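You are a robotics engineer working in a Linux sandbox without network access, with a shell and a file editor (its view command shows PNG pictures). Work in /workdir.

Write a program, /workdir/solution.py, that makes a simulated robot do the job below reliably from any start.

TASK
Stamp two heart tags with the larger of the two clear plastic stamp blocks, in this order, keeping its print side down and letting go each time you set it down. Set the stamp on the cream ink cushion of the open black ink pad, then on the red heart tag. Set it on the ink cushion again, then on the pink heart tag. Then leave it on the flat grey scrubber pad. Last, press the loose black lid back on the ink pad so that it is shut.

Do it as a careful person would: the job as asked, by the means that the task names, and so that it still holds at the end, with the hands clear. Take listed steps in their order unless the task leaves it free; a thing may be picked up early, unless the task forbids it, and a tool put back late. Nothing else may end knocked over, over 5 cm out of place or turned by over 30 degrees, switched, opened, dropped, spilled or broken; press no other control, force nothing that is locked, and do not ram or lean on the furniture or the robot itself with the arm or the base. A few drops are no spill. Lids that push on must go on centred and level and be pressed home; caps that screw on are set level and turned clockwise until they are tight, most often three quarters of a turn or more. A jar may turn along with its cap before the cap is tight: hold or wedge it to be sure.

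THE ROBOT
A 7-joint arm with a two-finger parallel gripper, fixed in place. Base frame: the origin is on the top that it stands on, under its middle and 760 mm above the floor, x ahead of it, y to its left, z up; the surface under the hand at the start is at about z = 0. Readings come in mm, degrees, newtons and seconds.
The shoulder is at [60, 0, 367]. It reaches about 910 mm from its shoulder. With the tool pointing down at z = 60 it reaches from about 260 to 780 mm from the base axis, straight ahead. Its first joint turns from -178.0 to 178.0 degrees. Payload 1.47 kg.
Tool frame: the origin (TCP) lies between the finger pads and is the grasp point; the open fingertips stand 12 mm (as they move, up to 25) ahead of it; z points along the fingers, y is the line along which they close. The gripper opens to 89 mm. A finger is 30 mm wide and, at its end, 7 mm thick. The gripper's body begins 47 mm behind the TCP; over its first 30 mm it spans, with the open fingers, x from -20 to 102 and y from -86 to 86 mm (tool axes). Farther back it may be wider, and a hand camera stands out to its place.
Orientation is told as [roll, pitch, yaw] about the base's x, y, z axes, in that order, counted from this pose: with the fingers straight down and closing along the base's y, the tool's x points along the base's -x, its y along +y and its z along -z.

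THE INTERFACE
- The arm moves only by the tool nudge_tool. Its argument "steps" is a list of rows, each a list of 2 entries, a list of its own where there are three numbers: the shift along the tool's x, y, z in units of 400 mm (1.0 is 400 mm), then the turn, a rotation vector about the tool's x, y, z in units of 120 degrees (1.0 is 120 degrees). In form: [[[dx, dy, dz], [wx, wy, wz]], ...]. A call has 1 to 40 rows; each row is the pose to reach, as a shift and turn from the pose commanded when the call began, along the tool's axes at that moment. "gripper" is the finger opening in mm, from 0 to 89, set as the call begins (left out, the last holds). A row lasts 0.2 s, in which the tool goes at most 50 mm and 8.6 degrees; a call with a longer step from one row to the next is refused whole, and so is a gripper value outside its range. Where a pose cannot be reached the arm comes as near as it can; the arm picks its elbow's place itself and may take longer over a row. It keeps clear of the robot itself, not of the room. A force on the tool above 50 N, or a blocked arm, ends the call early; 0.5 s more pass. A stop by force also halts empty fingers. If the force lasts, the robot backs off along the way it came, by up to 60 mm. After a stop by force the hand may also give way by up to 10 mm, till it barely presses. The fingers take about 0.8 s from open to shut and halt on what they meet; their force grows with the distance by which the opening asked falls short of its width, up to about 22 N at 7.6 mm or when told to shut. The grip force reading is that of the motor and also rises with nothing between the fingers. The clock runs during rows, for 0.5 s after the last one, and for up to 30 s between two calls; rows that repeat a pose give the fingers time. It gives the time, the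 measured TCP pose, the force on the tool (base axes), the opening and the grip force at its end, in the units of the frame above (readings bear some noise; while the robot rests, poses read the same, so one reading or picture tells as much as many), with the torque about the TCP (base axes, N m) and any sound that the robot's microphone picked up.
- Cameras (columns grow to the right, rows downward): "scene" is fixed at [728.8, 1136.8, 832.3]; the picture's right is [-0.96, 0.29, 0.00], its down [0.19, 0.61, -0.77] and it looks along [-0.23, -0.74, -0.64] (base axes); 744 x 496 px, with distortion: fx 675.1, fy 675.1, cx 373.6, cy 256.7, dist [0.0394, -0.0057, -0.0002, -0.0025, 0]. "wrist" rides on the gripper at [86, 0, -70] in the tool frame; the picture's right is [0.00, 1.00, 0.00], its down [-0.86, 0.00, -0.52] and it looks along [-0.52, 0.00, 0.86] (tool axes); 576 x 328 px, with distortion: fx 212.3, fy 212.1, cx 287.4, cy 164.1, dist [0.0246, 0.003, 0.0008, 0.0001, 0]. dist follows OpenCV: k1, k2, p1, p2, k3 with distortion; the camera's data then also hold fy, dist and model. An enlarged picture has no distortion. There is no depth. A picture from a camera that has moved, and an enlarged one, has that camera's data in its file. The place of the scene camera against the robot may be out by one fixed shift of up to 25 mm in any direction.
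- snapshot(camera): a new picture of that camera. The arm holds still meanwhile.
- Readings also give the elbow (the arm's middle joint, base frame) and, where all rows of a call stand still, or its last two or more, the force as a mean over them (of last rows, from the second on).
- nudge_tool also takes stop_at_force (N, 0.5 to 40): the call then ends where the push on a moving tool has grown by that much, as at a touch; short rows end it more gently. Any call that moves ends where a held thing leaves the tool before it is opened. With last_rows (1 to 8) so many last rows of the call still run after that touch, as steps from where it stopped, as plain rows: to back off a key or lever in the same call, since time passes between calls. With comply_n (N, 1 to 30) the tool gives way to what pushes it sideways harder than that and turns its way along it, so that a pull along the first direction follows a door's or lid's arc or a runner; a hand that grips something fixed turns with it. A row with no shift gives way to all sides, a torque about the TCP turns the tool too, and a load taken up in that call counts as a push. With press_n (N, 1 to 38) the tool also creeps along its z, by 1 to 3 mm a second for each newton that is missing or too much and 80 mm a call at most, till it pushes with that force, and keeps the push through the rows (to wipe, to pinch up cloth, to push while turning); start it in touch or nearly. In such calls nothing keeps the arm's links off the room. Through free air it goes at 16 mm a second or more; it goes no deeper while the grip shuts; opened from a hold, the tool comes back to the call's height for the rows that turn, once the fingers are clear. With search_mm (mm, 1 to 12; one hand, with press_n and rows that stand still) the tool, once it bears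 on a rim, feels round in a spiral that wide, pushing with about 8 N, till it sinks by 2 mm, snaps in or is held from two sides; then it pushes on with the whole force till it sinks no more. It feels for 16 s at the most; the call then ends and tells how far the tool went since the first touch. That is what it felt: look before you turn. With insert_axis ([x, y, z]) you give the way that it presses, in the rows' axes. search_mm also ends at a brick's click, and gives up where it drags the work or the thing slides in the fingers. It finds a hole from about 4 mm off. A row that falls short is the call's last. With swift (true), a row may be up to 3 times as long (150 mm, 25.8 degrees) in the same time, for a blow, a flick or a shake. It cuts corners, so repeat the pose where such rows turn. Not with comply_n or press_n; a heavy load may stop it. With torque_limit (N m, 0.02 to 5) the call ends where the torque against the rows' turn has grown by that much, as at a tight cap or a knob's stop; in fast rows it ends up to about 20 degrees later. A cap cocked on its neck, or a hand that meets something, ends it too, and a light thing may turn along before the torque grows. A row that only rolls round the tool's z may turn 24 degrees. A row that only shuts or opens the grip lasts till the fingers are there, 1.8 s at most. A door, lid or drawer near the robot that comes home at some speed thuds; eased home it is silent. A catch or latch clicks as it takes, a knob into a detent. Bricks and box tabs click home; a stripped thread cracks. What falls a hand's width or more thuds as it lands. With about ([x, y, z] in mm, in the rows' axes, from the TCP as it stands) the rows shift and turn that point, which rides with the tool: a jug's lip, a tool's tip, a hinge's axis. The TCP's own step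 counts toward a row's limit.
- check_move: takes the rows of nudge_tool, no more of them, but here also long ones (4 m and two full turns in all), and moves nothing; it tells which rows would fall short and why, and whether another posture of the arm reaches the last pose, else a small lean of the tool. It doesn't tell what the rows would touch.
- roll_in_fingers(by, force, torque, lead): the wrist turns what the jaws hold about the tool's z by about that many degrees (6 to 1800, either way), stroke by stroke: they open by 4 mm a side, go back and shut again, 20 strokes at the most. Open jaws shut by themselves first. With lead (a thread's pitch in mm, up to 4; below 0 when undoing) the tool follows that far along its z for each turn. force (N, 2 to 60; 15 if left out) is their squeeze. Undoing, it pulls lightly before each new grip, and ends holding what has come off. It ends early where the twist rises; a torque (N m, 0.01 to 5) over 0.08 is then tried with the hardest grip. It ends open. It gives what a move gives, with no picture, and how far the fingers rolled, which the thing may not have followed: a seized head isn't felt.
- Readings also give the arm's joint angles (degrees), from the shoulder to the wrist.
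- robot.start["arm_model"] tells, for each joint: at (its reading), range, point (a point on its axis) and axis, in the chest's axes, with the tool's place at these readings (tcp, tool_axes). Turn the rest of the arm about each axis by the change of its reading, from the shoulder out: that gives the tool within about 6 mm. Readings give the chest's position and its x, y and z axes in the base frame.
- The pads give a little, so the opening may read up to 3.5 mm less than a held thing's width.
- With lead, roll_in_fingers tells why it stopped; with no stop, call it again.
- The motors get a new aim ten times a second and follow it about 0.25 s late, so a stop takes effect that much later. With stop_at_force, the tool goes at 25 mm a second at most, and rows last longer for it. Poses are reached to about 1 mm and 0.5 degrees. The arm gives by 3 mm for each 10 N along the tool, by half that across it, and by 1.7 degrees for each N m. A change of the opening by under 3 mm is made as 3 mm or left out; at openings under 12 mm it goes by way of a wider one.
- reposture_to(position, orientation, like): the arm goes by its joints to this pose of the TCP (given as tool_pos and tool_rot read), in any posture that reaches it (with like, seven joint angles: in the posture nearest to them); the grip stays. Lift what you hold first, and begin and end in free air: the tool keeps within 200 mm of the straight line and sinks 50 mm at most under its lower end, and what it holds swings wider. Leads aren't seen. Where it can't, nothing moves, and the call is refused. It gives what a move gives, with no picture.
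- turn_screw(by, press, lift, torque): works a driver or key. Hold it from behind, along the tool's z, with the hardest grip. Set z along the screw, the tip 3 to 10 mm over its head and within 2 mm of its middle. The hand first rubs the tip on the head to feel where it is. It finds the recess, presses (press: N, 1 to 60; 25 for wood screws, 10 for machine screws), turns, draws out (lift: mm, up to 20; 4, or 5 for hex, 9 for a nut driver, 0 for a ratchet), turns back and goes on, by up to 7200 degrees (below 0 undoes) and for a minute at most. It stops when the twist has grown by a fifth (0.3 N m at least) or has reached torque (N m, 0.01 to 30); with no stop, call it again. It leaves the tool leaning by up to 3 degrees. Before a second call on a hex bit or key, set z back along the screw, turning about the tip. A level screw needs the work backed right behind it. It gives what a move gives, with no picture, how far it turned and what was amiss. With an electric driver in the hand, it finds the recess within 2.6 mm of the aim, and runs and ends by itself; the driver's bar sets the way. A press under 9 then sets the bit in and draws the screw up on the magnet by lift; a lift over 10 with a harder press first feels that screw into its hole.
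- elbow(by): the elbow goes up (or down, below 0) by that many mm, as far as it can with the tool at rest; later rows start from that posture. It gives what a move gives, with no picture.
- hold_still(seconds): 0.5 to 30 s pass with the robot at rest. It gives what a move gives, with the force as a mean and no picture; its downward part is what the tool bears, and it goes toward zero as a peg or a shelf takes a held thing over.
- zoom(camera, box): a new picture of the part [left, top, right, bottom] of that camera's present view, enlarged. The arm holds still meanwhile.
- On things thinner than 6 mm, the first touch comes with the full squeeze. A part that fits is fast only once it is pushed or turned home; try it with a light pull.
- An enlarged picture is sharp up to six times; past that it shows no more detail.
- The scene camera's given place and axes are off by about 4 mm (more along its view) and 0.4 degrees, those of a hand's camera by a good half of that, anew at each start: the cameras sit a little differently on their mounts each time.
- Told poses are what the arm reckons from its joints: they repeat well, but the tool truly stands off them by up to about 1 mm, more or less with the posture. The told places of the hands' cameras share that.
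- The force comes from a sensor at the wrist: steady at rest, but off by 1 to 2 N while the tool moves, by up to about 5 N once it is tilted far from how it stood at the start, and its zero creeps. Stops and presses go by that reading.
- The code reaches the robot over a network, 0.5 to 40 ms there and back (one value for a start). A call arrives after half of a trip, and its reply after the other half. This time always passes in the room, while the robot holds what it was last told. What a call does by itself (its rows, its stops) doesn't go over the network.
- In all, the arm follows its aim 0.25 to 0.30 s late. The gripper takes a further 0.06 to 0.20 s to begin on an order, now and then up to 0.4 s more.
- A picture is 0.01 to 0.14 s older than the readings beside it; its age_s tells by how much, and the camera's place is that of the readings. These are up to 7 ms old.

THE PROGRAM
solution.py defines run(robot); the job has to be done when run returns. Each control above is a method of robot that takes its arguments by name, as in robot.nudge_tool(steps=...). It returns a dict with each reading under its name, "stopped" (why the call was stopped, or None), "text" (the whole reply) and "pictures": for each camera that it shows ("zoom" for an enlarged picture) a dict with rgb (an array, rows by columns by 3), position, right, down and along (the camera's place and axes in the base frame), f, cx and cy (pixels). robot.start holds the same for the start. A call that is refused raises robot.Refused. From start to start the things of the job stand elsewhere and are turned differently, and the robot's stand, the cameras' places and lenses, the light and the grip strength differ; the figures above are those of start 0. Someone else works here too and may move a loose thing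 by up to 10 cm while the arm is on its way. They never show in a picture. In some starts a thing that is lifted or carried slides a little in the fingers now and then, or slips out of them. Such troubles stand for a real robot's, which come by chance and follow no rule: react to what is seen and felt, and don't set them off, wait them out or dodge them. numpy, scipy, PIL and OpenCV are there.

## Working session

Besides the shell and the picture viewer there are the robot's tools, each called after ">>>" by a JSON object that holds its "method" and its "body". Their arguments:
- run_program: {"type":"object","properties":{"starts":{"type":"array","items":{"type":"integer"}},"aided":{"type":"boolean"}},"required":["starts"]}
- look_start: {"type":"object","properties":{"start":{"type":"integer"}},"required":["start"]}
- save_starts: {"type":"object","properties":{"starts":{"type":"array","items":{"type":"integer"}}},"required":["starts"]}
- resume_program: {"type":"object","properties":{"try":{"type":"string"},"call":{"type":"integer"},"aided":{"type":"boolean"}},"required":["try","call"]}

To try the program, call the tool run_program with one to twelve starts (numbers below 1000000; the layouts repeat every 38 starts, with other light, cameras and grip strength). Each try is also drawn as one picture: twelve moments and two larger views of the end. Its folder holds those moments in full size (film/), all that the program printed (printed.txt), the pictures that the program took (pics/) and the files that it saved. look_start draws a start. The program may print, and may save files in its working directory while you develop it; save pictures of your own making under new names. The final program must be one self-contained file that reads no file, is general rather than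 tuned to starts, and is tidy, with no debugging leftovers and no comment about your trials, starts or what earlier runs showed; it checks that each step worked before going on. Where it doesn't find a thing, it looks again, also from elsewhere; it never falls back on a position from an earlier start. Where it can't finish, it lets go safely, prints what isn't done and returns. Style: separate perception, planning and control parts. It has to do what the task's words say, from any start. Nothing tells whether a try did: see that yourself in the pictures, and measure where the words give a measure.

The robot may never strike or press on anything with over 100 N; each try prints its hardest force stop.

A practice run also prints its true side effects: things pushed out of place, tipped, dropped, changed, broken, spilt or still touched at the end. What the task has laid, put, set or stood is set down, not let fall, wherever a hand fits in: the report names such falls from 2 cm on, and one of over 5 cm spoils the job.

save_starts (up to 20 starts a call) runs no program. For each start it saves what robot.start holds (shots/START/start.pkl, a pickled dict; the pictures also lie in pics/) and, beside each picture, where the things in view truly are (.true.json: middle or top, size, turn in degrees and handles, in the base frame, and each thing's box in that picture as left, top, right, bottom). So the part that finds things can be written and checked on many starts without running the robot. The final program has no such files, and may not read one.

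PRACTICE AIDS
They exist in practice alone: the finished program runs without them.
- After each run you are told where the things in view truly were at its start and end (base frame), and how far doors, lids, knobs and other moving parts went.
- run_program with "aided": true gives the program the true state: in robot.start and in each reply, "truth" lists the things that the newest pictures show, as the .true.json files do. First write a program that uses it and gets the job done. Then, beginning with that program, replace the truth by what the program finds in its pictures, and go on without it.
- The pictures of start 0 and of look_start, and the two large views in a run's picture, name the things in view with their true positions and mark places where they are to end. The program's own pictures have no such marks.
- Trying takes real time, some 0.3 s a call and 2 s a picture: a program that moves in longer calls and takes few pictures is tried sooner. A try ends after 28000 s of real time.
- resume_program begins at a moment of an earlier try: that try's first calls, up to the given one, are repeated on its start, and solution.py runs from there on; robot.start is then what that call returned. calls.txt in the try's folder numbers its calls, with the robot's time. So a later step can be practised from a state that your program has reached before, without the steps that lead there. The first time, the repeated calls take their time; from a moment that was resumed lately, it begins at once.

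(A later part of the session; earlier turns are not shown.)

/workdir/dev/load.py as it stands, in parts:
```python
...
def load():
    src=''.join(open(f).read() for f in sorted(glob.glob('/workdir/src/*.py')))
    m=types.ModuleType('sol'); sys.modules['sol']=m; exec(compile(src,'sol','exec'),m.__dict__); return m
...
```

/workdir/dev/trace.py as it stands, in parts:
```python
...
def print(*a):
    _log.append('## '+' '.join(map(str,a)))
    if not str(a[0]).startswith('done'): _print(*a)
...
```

```bash
cd /workdir; cat src/50_job.py; cat build.sh; cat dev/res.py; cat dev/load.py
```

```text
# ======================================================================================
# The job
# ======================================================================================

class Unfinished(Exception):
    """The job cannot go on."""


class Job:
    """The steps of the job, each checked and tried again if need be."""

    ATTEMPTS = 8
    ON_TARGET = {CUSHION: 8.0, RED_TAG: 6.0, PINK_TAG: 6.0, SCRUBBER: 14.0}
    SEATING_OFFSETS = ((0, 0), (0, 0), (1.5, 0), (-1.5, 0), (0, 1.5), (0, -1.5), (3, 0), (-3, 0))

    def __init__(self, robot):
        self.robot, self.arm, self.eyes = robot, Arm(robot), None
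        self.known = {}
        self.clutter = None
        self.hold, self.taken_from = None, {}

    def steps(self):
        """The steps in their order, each with its description."""
        yield "find the things", self.prepare
        for target in (CUSHION, RED_TAG, CUSHION, PINK_TAG, SCRUBBER):
            yield f"set the stamp on the {target.name}", lambda target=target: self.set_stamp_on(target)
        yield "shut the ink pad", self.shut_pad

    def attempt(self, step):
        for count in range(1, self.ATTEMPTS + 1):
            try:
                if count == self.ATTEMPTS - 2:
                    self.survey(())
                return step()
            except Mishap as mishap:
                print(f"  attempt {count}: {mishap}")
                self.let_go()
        raise Unfinished("no attempt worked")

    # Finding things

    def terrain(self, *left_out):
        return Terrain(*self.clutter, [thing for kind, thing in self.known.items() if kind not in left_out])

    def travel(self, pose):
        self.arm.follow(travel_path(self.arm.pose, pose))

    def look_at(self, xy, turn, ahead, z):
        self.travel(within_reach(shifted(overhead_pose(xy, z, turn), ahead=ahead)))

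    def prepare(self):
        first = survey_poses(False)[0]
        self.arm.set_fingers(WIDE_OPEN)
        try:
            self.arm.unfold(first)
        except Mishap:
            self.travel(first)
        self.eyes = Eyes(self.robot, self.arm)
        self.survey(KINDS)
        self.calibrate()

    def survey(self, kinds):
        """Look over the whole work area for the given things, and map what lies about."""
        self.arm.set_fingers(WIDE_OPEN)
        missing, views = list(kinds), []
        for number, pose in enumerate(survey_poses(True)):
            if not missing and number >= len(survey_poses(False)):
                break
            self.travel(pose)
            views.append(self.eyes.plain())
            for kind in list(missing):
                found = self.eyes.scan(views[-1], kind, views[-1].origin[:2], 330.0 if kind.colour else 200.0)
                if found and radius(found.xy) < 850:
                    self.known[kind] = views[-1].grounded(found)
                    missing.remove(kind)
        if missing:
            raise Unfinished("not found: " + ", ".join(kind.name for kind in missing))
        self.clutter = map_clutter(views, self.known.values())

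    def calibrate(self):
        """Learn how the hand camera sits on its mount by viewing the lid from three sides."""
        for _ in range(3):
            axes, sightings = [], []
            for turn in (-60, 0, 60):
                self.look_at(self.known[LID].xy, turn, -33, TRAVEL_HEIGHT)
                self.known[LID] = self.eyes.find(self.known[LID]) or self.locate(LID)
                sightings.append(self.known[LID])
                axes.append(self.arm.axes)
            shift, disagreement = camera_shift(axes, sightings, LID.rests_at)
            if disagreement < 1.5 and np.linalg.norm(shift) < 14:
                self.eyes.shift += shift
                self.known[LID] = replace(sightings[-1], xy=sightings[-1].xy + (axes[-1] @ shift)[:2], foot=0.0)
                return

    def spot(self, last):
        """A thing near where it was last seen, from where the empty hand is now, or None."""
        if not last.kind.grip:
            return self.eyes.find(last)
        terrain = self.terrain(last.kind)
        leaning = self.eyes.find_leaning(last) if terrain.support(last) is None else None
        found = leaning or self.eyes.find(last)
        if found and not leaning and terrain.support(found) is None:
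            leaning = self.eyes.find_leaning(found)
        if leaning or not found:
            return leaning or self.eyes.find_leaning(last)
        foot = terrain.support(found) or found.foot
        if last.kind is STAMP and abs(foot - found.foot) > 2:
            return self.eyes.inspect(STAMP, found.xy, 20.0, (foot,)) or found
        return found

    def locate(self, kind):
        """Find a thing afresh with the empty hand: from here, from round about, then anywhere."""
        last = self.known[kind]
        found = self.spot(last)
        for turn, ahead, z in ((50, 20, 140), (-50, -70, 140), (0, 40, 240)):
            if not found:
                self.look_at(last.xy, turn, ahead, z)
                found = self.spot(last)
        if found:
            self.known[kind] = found
        else:
            self.survey([kind])
        return self.known[kind]

    # Taking and carrying

    def hover_over(self, kind, target):
        """Bring the open hand over a thing, so that it can be taken to the target; gives the grasp."""
        self.arm.set_fingers(kind.grip.width + FINGER_ROOM)
        for _ in range(4):
            planned = self.known[kind]
            plan = plan_grasp(planned, self.known[target], self.terrain(kind, CUSHION if kind is LID else None))
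            if plan is None:
                raise Unfinished(f"the {kind.name} or the {target.name} is out of reach")
            self.travel(shifted(grasp_pose(planned, *plan), up=HOVER))
            thing = self.locate(kind)
            if (thing.distance(planned) < 10 and abs(wrap(thing.yaw - planned.yaw, kind.period)) < 12
                    and np.linalg.norm(np.subtract(thing.tilt, planned.tilt)) < 6):
                return grasp_pose(thing, *plan)
        raise Mishap(f"the {kind.name} is never where it was just seen")

    def pick_up(self, kind, target):
        grasp, thing = self.hover_over(kind, target), self.known[kind]
        self.arm.set_fingers(kind.grip.width + FINGER_ROOM)
        self.arm.follow([*travel_path(self.arm.pose, shifted(grasp, up=HOVER)), shifted(grasp, up=35)])
        self.arm.settle(shifted(grasp, up=20), tolerance=1.0)
        seen = None if thing.leaning else self.eyes.find(thing)
        if seen and seen.distance(thing) > 6:
            self.known[kind] = seen
            raise Mishap(f"the {kind.name} has been moved")
        if self.arm.lower(grasp[Z], force=6.0):
            raise Mishap(f"the fingers met something on their way round the {kind.name}")
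        self.arm.set_fingers(Arm.SHUT_ON_THING)
        if not self.arm.holds(kind):
            raise Mishap(f"the fingers missed the {kind.name}")
        self.hold = Hold.of(thing, self.arm.pose).squared()
        if self.terrain(kind).support(thing) or kind not in self.taken_from:
            self.taken_from[kind] = thing, grasp[YAW]

    def check_grip(self):
        if not self.arm.holds(self.hold.kind):
            raise Mishap(f"the {self.hold.kind.name} slipped out")

    def carry(self, goal):
        self.arm.follow(carry_path(self.hold, self.arm.pose, goal, self.terrain(self.hold.kind)), step=28.0)
        self.check_grip()

    def look_past_hold(self, target):
        """Find a target with a thing in hand; the lid is measured too, as it may have slid."""
        if self.hold.kind is STAMP:
            return self.eyes.find(target)
        pose = self.arm.pose
        lid = self.eyes.held(self.hold.thing(pose))
        if lid is None:
            raise Mishap("the lid does not sit right in the fingers")
        seen = Hold.of(lid, pose)
        self.hold = seen if abs(seen.lean - self.hold.lean) > 1.5 else replace(seen, lean=self.hold.lean)
        return self.eyes.find(target, masked=[lid])

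    def aim(self, kind):
        """Carry the held thing up to a target and see exactly where that is; gives the tool's yaw there."""
        for _ in range(4):
            planned = self.known[kind]
            cost, yaw = plan_placing(self.hold, planned, self.terrain(self.hold.kind, kind), swivel(self.arm.pose))
            if not np.isfinite(cost):
                raise Mishap(f"the {kind.name} needs another grasp")
            view = viewing_pose(self.hold, planned, yaw)
            for ahead in (0, -85, 70):
                self.carry(within_reach(shifted(view, ahead=ahead)))
                found = self.look_past_hold(planned)
                if found:
                    break
            else:
                self.let_go()
                self.look_at(planned.xy, 0, 0, 200.0)
                self.locate(kind)
                raise Mishap(f"the {kind.name} was not where it had been")
            self.known[kind] = found
            turn = wrap(found.yaw - planned.yaw, kind.period) if self.hold.kind is LID else 0.0
            if ahead == 0 and found.distance(planned) < 12 and abs(turn) < 8:
                return yaw + turn
        raise Mishap(f"the {kind.name} is never where it was just seen")

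    def set_down(self, foot):
        """Lower the held thing until it stands at about that height, and let go."""
        z = self.arm.position[Z] + foot - self.hold.thing(self.arm.pose).foot
        for _ in range(2):
            touched = self.arm.lower(z - 12, force=3.0, slow_from=z + 12)
            self.check_grip()
            if touched and self.arm.position[Z] < z + 14:
                return self.release(foot)
        raise Mishap(f"the {self.hold.kind.name} did not come to rest where it should")

    def release(self, foot):
        thing = replace(self.hold.thing(self.arm.pose), foot=foot)
        self.known[thing.kind], self.hold = thing, None
        self.arm.set_fingers(thing.kind.grip.width + FINGER_ROOM)
        self.arm.rise(HOVER)

    def let_go(self):
        """Put back whatever is held, or else set it down on the spot, and raise the open hand."""
        if self.hold and self.arm.holds(self.hold.kind):
            thing, yaw = self.taken_from[self.hold.kind]
            try:
                self.carry(self.hold.pose_for(thing.xy, CARRY_HEIGHT, yaw))
                return self.set_down(thing.foot)
            except Mishap:
                if self.hold and self.arm.holds(self.hold.kind):
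                    self.arm.lower(15.0, force=4.0, slow_from=50.0)
        if self.hold:
            thing = self.hold.thing(self.arm.earlier(3))
            self.known[thing.kind], self.hold = replace(thing, foot=thing.kind.rests_at), None
        self.arm.set_fingers(WIDE_OPEN)
        pose = self.arm.pose
        self.arm.send(self.arm.rows(pose, [shifted(pose, up=max(TRAVEL_HEIGHT - pose[Z], 0))], 25.0))

    # The steps

    def set_stamp_on(self, kind):
        self.pick_up(STAMP, kind)
        yaw = self.aim(kind)
        target = self.known[kind]
        self.arm.settle(self.hold.pose_for(target.xy, self.hold.thing(self.arm.pose).foot, yaw), tolerance=1.5)
        self.set_down(target.top)
        stamp = self.locate(STAMP)
        target = self.known[kind] = self.eyes.find(target) or target
        if stamp.distance(target) > self.ON_TARGET[kind]:
            raise Mishap(f"the stamp stands {stamp.distance(target):.0f} mm off the middle of the {kind.name}")

    def seat_lid(self):
        """Bring the held lid down over the pad's rim."""
        for ahead, left in self.SEATING_OFFSETS:
            yaw = self.aim(CUSHION)
            pad = self.known[CUSHION]
            yaw += wrap(pad.yaw - self.hold.twist - yaw, LID.period)
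            over = shifted(self.hold.pose_for(pad.xy, pad.top + 5, yaw), ahead=ahead, left=left)
            self.arm.follow([shifted(over, up=max(self.arm.position[Z] - over[Z], 0))], step=25.0)
            self.arm.settle(over)
            snaps, home = self.arm.snaps, over[Z] - 5 - CUSHION_TOP + PAD_SHUT
            self.arm.lower(home - 14, force=11.0, slow_from=over[Z])
            self.check_grip()
            if self.arm.snaps > snaps or abs(self.arm.position[Z] - home) < 0.6 * (PAD_RIM - PAD_SHUT):
                return
        raise Mishap("the lid does not go over the rim")

    def press_lid(self, pad):
        """Push on the middle of the lid with the fingertips; tells whether it went home."""
        over, snaps = self.arm.pose, self.arm.snaps
        self.arm.set_fingers(20.0)
        home = pad.foot + PAD_SHUT + LID_HEIGHT + tip_drop(20.0, over[LEAN])
        for force in (14.0, 28.0):
            self.arm.follow([make_pose(pad.xy, home + 15, over[YAW], over[LEAN])], step=25.0)
            self.arm.lower(home - 25, force, slow_from=home + 6)
            proud = self.arm.position[Z] - home
            if self.arm.snaps > snaps:
                break
        self.arm.follow([over], step=25.0)
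        self.arm.set_fingers(WIDE_OPEN)
        return self.arm.snaps > snaps or proud < 1.0

    def shut_pad(self):
        self.pick_up(LID, CUSHION)
        snaps = self.arm.snaps
        self.seat_lid()
        pad = self.known[CUSHION]
        self.release(pad.foot + PAD_SHUT)
        home = self.arm.snaps > snaps or self.press_lid(pad)
        lid, still_open = self.locate(LID), self.eyes.find(pad)
        self.known[CUSHION] = still_open or pad
        if still_open or not home or lid.leaning or lid.distance(pad) > 10:
            raise Mishap("the lid is not home")


def run(robot):
    job = Job(robot)
    to_do = list(job.steps())
    try:
        while to_do:
            job.attempt(to_do[0][1])
            print("done:", to_do.pop(0)[0])
        job.let_go()
    except Exception as trouble:
        with suppress(Mishap):
            job.let_go()
        print(f"stopped ({trouble}); not done:", "; ".join(name for name, _ in to_do))
#!/bin/bash
cd /workdir; cat src/*.py > solution.py; [ "$1" = dev ] && cat dev/trace.py >> solution.py; python3 -m py_compile solution.py && wc -l solution.py; rm -rf __pycache__
"""per-run summary from traces"""
import sys,glob,re
for d in sorted(glob.glob('/workdir/runs/%s_*'%sys.argv[1]),key=lambda d:int(d.split('start')[-1])):
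    L=open(d+'/trace.txt').read().split('\n')
    ev=[l[3:].strip().replace('the move was stopped: stopped in ','').split(';')[0] for l in L if l.startswith('##') and not l.startswith('## done') and 'FAKE' not in l]
    done=sum(l.startswith('## done') for l in L); snaps=sum('snap' in l.split('J[')[-1] for l in L if 'J[' in l)
    print(d.split('/')[-1],'done',done,'snaps',snaps,'pics',sum(bool(re.match(r'\d+ (zoom|snapshot)$',l)) for l in L),ev)
import sys,glob,pickle,json,numpy as np,cv2,types,time
sys.path.insert(0,'/workdir/dev')
from sheet import sheet
np.set_printoptions(precision=2,suppress=True,linewidth=200)
def load():
    src=''.join(open(f).read() for f in sorted(glob.glob('/workdir/src/*.py')))
    m=types.ModuleType('sol'); sys.modules['sol']=m; exec(compile(src,'sol','exec'),m.__dict__); return m
S=load()
def mkview(x,gains,shift=(0,0,0)):
    p,R=x['pose']; return S.View(x['pic'],R@np.array(shift,float),gains,[h@R.T+p for h in S.finger_hulls(x['grip'])])
NAMES={'large clear stamp':S.STAMP,'watermark ink pad':S.CUSHION,'red':S.RED_TAG,'pink':S.PINK_TAG,'stamp scrubber':S.SCRUBBER,'ink pad lid':S.LID}
def runs():
    for f in sorted(glob.glob('/workdir/runs/007_*/data.pkl')):
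        d=pickle.load(open(f,'rb')); T={**d[0]['truth'],**d[-1]['truth']}
        g=S.white_balance(d[0]['pic'])
        yield f.split('/')[-2],d,T,g
def things(T):
    return {k:S.Sighting(k,np.array(T[n]['centre'][:2]),k.rests_at,T[n]['yaw']) for n,k in NAMES.items()}
def picture(path):
    j=json.load(open(path+'.json')); j['rgb']=cv2.imread(path+'.png')[...,::-1].copy(); return j
def bgr(v,gamma=1):
    im=((v.rgb.clip(0,255)/255)**gamma*255).astype(np.uint8)[...,::-1].copy()
    cs,_=cv2.findContours((v.seen==0).astype(np.uint8),cv2.RETR_LIST,cv2.CHAIN_APPROX_NONE); cv2.drawContours(im,cs,-1,(0,0,255),1); return im
from scipy.spatial.transform import Rotation
import re
def replay(run):
    """views of a dev run by call number"""
    fs=sorted(f[:-4] for f in glob.glob(f'/workdir/runs/{run}/pics/*_*.png') if not f.split('/')[-1].startswith('000'))
    out={}; shift=np.zeros(3); gains=None; k=0
    for l in open(f'/workdir/runs/{run}/trace.txt'):
        x=re.search(r'^\d+ .*-> (\[.*?\]) (\[.*?\]) F.* g([\d.]+)/',l)
        if x: pos,rot,g=eval(x[1]),eval(x[2]),float(x[3])
        if 'camera_shift' in l: shift=shift+np.array(eval(l.split('->')[1])[0])
        if re.match(r'\d+ (zoom|snapshot)$',l):
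            out[int(l.split()[0])]=(fs[k],np.array(pos),rot,g,shift); k+=1
    gains=S.white_balance(picture(fs[0]))
    def view(n,masked=()):
        f,pos,rot,g,shift=out[n]; R=Rotation.from_euler('xyz',rot,degrees=True).as_matrix()@S.TOOL_AT_ZERO
        return S.View(picture(f),R@shift,gains,[h@R.T+pos for h in S.finger_hulls(g)]+[t.solid(3) for t in masked])
    view.calls=out
    return view
def draw(v,im,pts,z,col=(0,255,0)):
    cv2.polylines(im,[np.round(v.project(S.at_height(pts,z))).astype(np.int32)],True,col,1); return im
```

```bash
cd /workdir; ls shots | tr '\n' ' '; cat > dev/rank.py <<'EOF'
import sys,glob,pickle,numpy as np,cv2
rows=[]
for d in sorted(glob.glob('/workdir/shots/*'),key=lambda d:int(d.split('/')[-1])):
    s=pickle.load(open(d+'/start.pkl','rb')); im=s['pictures']['wrist']['rgb'].astype(np.float32)
    px=cv2.blur(im,(5,5)).reshape(-1,3)+1
    pale=px[(px.min(1)>0.7*px.max(1))]
    t=np.median(pale[pale[:,1]>=np.median(pale[:,1])],axis=0)
    g=im.mean(2); hp=g-cv2.GaussianBlur(g,(0,0),1.5)
    noise=np.median(np.abs(hp))*1.48
    sharp=np.percentile(np.abs(hp),99.7)/t[1]
    rows.append((int(d.split('/')[-1]),t[1],np.log(t[0]/t[1]),np.log(t[2]/t[1]),noise/t[1]*100,sharp,(im.max(2)>=254).mean()))
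R=np.array(rows)
np.set_printoptions(precision=3,suppress=True,linewidth=200)
for k,n in enumerate(['bright','warm','cool','noise%','sharp','sat'],1):
    o=R[np.argsort(R[:,k])]
    print(n,'low',[(int(r[0]),round(r[k],3)) for r in o[:4]],'high',[(int(r[0]),round(r[k],3)) for r in o[-4:]])
EOF
python3 dev/rank.py
```

```text
0 1 10 100 101 102 103 104 105 106 107 108 109 11 110 111 112 113 114 115 116 117 118 119 12 13 14 15 16 17 18 19 2 20 21 22 23 24 25 26 27 28 29 3 30 31 32 33 34 35 36 37 38 39 4 5 6 7 8 9 bright low [(11, np.float64(164.48)), (107, np.float64(165.72)), (7, np.float64(168.0)), (110, np.float64(168.16))] high [(17, np.float64(228.56)), (33, np.float64(231.52)), (101, np.float64(236.8)), (22, np.float64(251.88))]
warm low [(22, np.float64(-0.063)), (21, np.float64(-0.04)), (23, np.float64(-0.038)), (12, np.float64(-0.038))] high [(27, np.float64(0.045)), (100, np.float64(0.045)), (103, np.float64(0.05)), (28, np.float64(0.078))]
cool low [(114, np.float64(-0.115)), (29, np.float64(-0.112)), (103, np.float64(-0.105)), (27, np.float64(-0.09))] high [(22, np.float64(0.004)), (9, np.float64(0.013)), (36, np.float64(0.016)), (117, np.float64(0.029))]
noise% low [(33, np.float64(0.653)), (27, np.float64(0.711)), (23, np.float64(0.736)), (105, np.float64(0.753))] high [(14, np.float64(1.777)), (112, np.float64(1.82)), (25, np.float64(1.885)), (107, np.float64(2.171))]
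sharp low [(21, np.float64(0.114)), (4, np.float64(0.118)), (39, np.float64(0.118)), (119, np.float64(0.12))] high [(30, np.float64(0.283)), (116, np.float64(0.288)), (9, np.float64(0.297)), (16, np.float64(0.311))]
sat low [(1, np.float64(0.0)), (4, np.float64(0.0)), (7, np.float64(0.0)), (14, np.float64(0.0))] high [(101, np.float64(0.022)), (8, np.float64(0.043)), (16, np.float64(0.077)), (22, np.float64(0.151))]
```

>>> {"method": "save_starts", "body": {"starts": [200,201,202,203,204,205,206,207,208,209,210,211,212,213,214,215,216,217,218,219]}}

```text
shots/200: start.pkl, pics/000_scene.true.json, pics/000_wrist.true.json
shots/201: start.pkl, pics/000_scene.true.json, pics/000_wrist.true.json
shots/202: start.pkl, pics/000_scene.true.json, pics/000_wrist.true.json
shots/203: start.pkl, pics/000_scene.true.json, pics/000_wrist.true.json
shots/204: start.pkl, pics/000_scene.true.json, pics/000_wrist.true.json
shots/205: start.pkl, pics/000_scene.true.json, pics/000_wrist.true.json
shots/206: start.pkl, pics/000_scene.true.json, pics/000_wrist.true.json
shots/207: start.pkl, pics/000_scene.true.json, pics/000_wrist.true.json
shots/208: start.pkl, pics/000_scene.true.json, pics/000_wrist.true.json
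shots/209: start.pkl, pics/000_scene.true.json, pics/000_wrist.true.json
shots/210: start.pkl, pics/000_scene.true.json, pics/000_wrist.true.json
shots/211: start.pkl, pics/000_scene.true.json, pics/000_wrist.true.json
shots/212: start.pkl, pics/000_scene.true.json, pics/000_wrist.true.json
shots/213: start.pkl, pics/000_scene.true.json, pics/000_wrist.true.json
shots/214: start.pkl, pics/000_scene.true.json, pics/000_wrist.true.json
shots/215: start.pkl, pics/000_scene.true.json, pics/000_wrist.true.json
shots/216: start.pkl, pics/000_scene.true.json, pics/000_wrist.true.json
shots/217: start.pkl, pics/000_scene.true.json, pics/000_wrist.true.json
shots/218: start.pkl, pics/000_scene.true.json, pics/000_wrist.true.json
shots/219: start.pkl, pics/000_scene.true.json, pics/000_wrist.true.json
```

>>> {"method": "save_starts", "body": {"starts": [220,221,222,223,224,225,226,227,228,229,230,231,232,233,234,235,236,237,238,239]}}

```text
shots/220: start.pkl, pics/000_scene.true.json, pics/000_wrist.true.json
shots/221: start.pkl, pics/000_scene.true.json, pics/000_wrist.true.json
shots/222: start.pkl, pics/000_scene.true.json, pics/000_wrist.true.json
shots/223: start.pkl, pics/000_scene.true.json, pics/000_wrist.true.json
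shots/224: start.pkl, pics/000_scene.true.json, pics/000_wrist.true.json
shots/225: start.pkl, pics/000_scene.true.json, pics/000_wrist.true.json
shots/226: start.pkl, pics/000_scene.true.json, pics/000_wrist.true.json
shots/227: start.pkl, pics/000_scene.true.json, pics/000_wrist.true.json
shots/228: start.pkl, pics/000_scene.true.json, pics/000_wrist.true.json
shots/229: start.pkl, pics/000_scene.true.json, pics/000_wrist.true.json
shots/230: start.pkl, pics/000_scene.true.json, pics/000_wrist.true.json
shots/231: start.pkl, pics/000_scene.true.json, pics/000_wrist.true.json
shots/232: start.pkl, pics/000_scene.true.json, pics/000_wrist.true.json
shots/233: start.pkl, pics/000_scene.true.json, pics/000_wrist.true.json
shots/234: start.pkl, pics/000_scene.true.json, pics/000_wrist.true.json
shots/235: start.pkl, pics/000_scene.true.json, pics/000_wrist.true.json
shots/236: start.pkl, pics/000_scene.true.json, pics/000_wrist.true.json
shots/237: start.pkl, pics/000_scene.true.json, pics/000_wrist.true.json
shots/238: start.pkl, pics/000_scene.true.json, pics/000_wrist.true.json
shots/239: start.pkl, pics/000_scene.true.json, pics/000_wrist.true.json
```

```bash
cd /workdir; sed -i 's/round(r\[k\],3)/round(float(r[k]),3)/g' dev/rank.py; python3 dev/rank.py; ./build.sh dev
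```

```text
bright low [(11, 164.48), (235, 164.88), (203, 165.44), (107, 165.72)] high [(213, 231.0), (33, 231.52), (101, 236.8), (22, 251.88)]
warm low [(22, -0.063), (230, -0.058), (21, -0.04), (23, -0.038)] high [(204, 0.058), (235, 0.065), (28, 0.078), (226, 0.086)]
cool low [(114, -0.115), (235, -0.113), (29, -0.112), (103, -0.105)] high [(208, 0.014), (36, 0.016), (117, 0.029), (203, 0.032)]
noise% low [(204, 0.625), (207, 0.648), (33, 0.653), (231, 0.68)] high [(112, 1.82), (25, 1.885), (212, 1.957), (107, 2.171)]
sharp low [(201, 0.107), (21, 0.114), (4, 0.118), (39, 0.118)] high [(116, 0.288), (9, 0.297), (16, 0.311), (222, 0.314)]
sat low [(1, 0.0), (4, 0.0), (7, 0.0), (14, 0.0)] high [(211, 0.033), (8, 0.043), (16, 0.077), (22, 0.151)]
1326 solution.py
```

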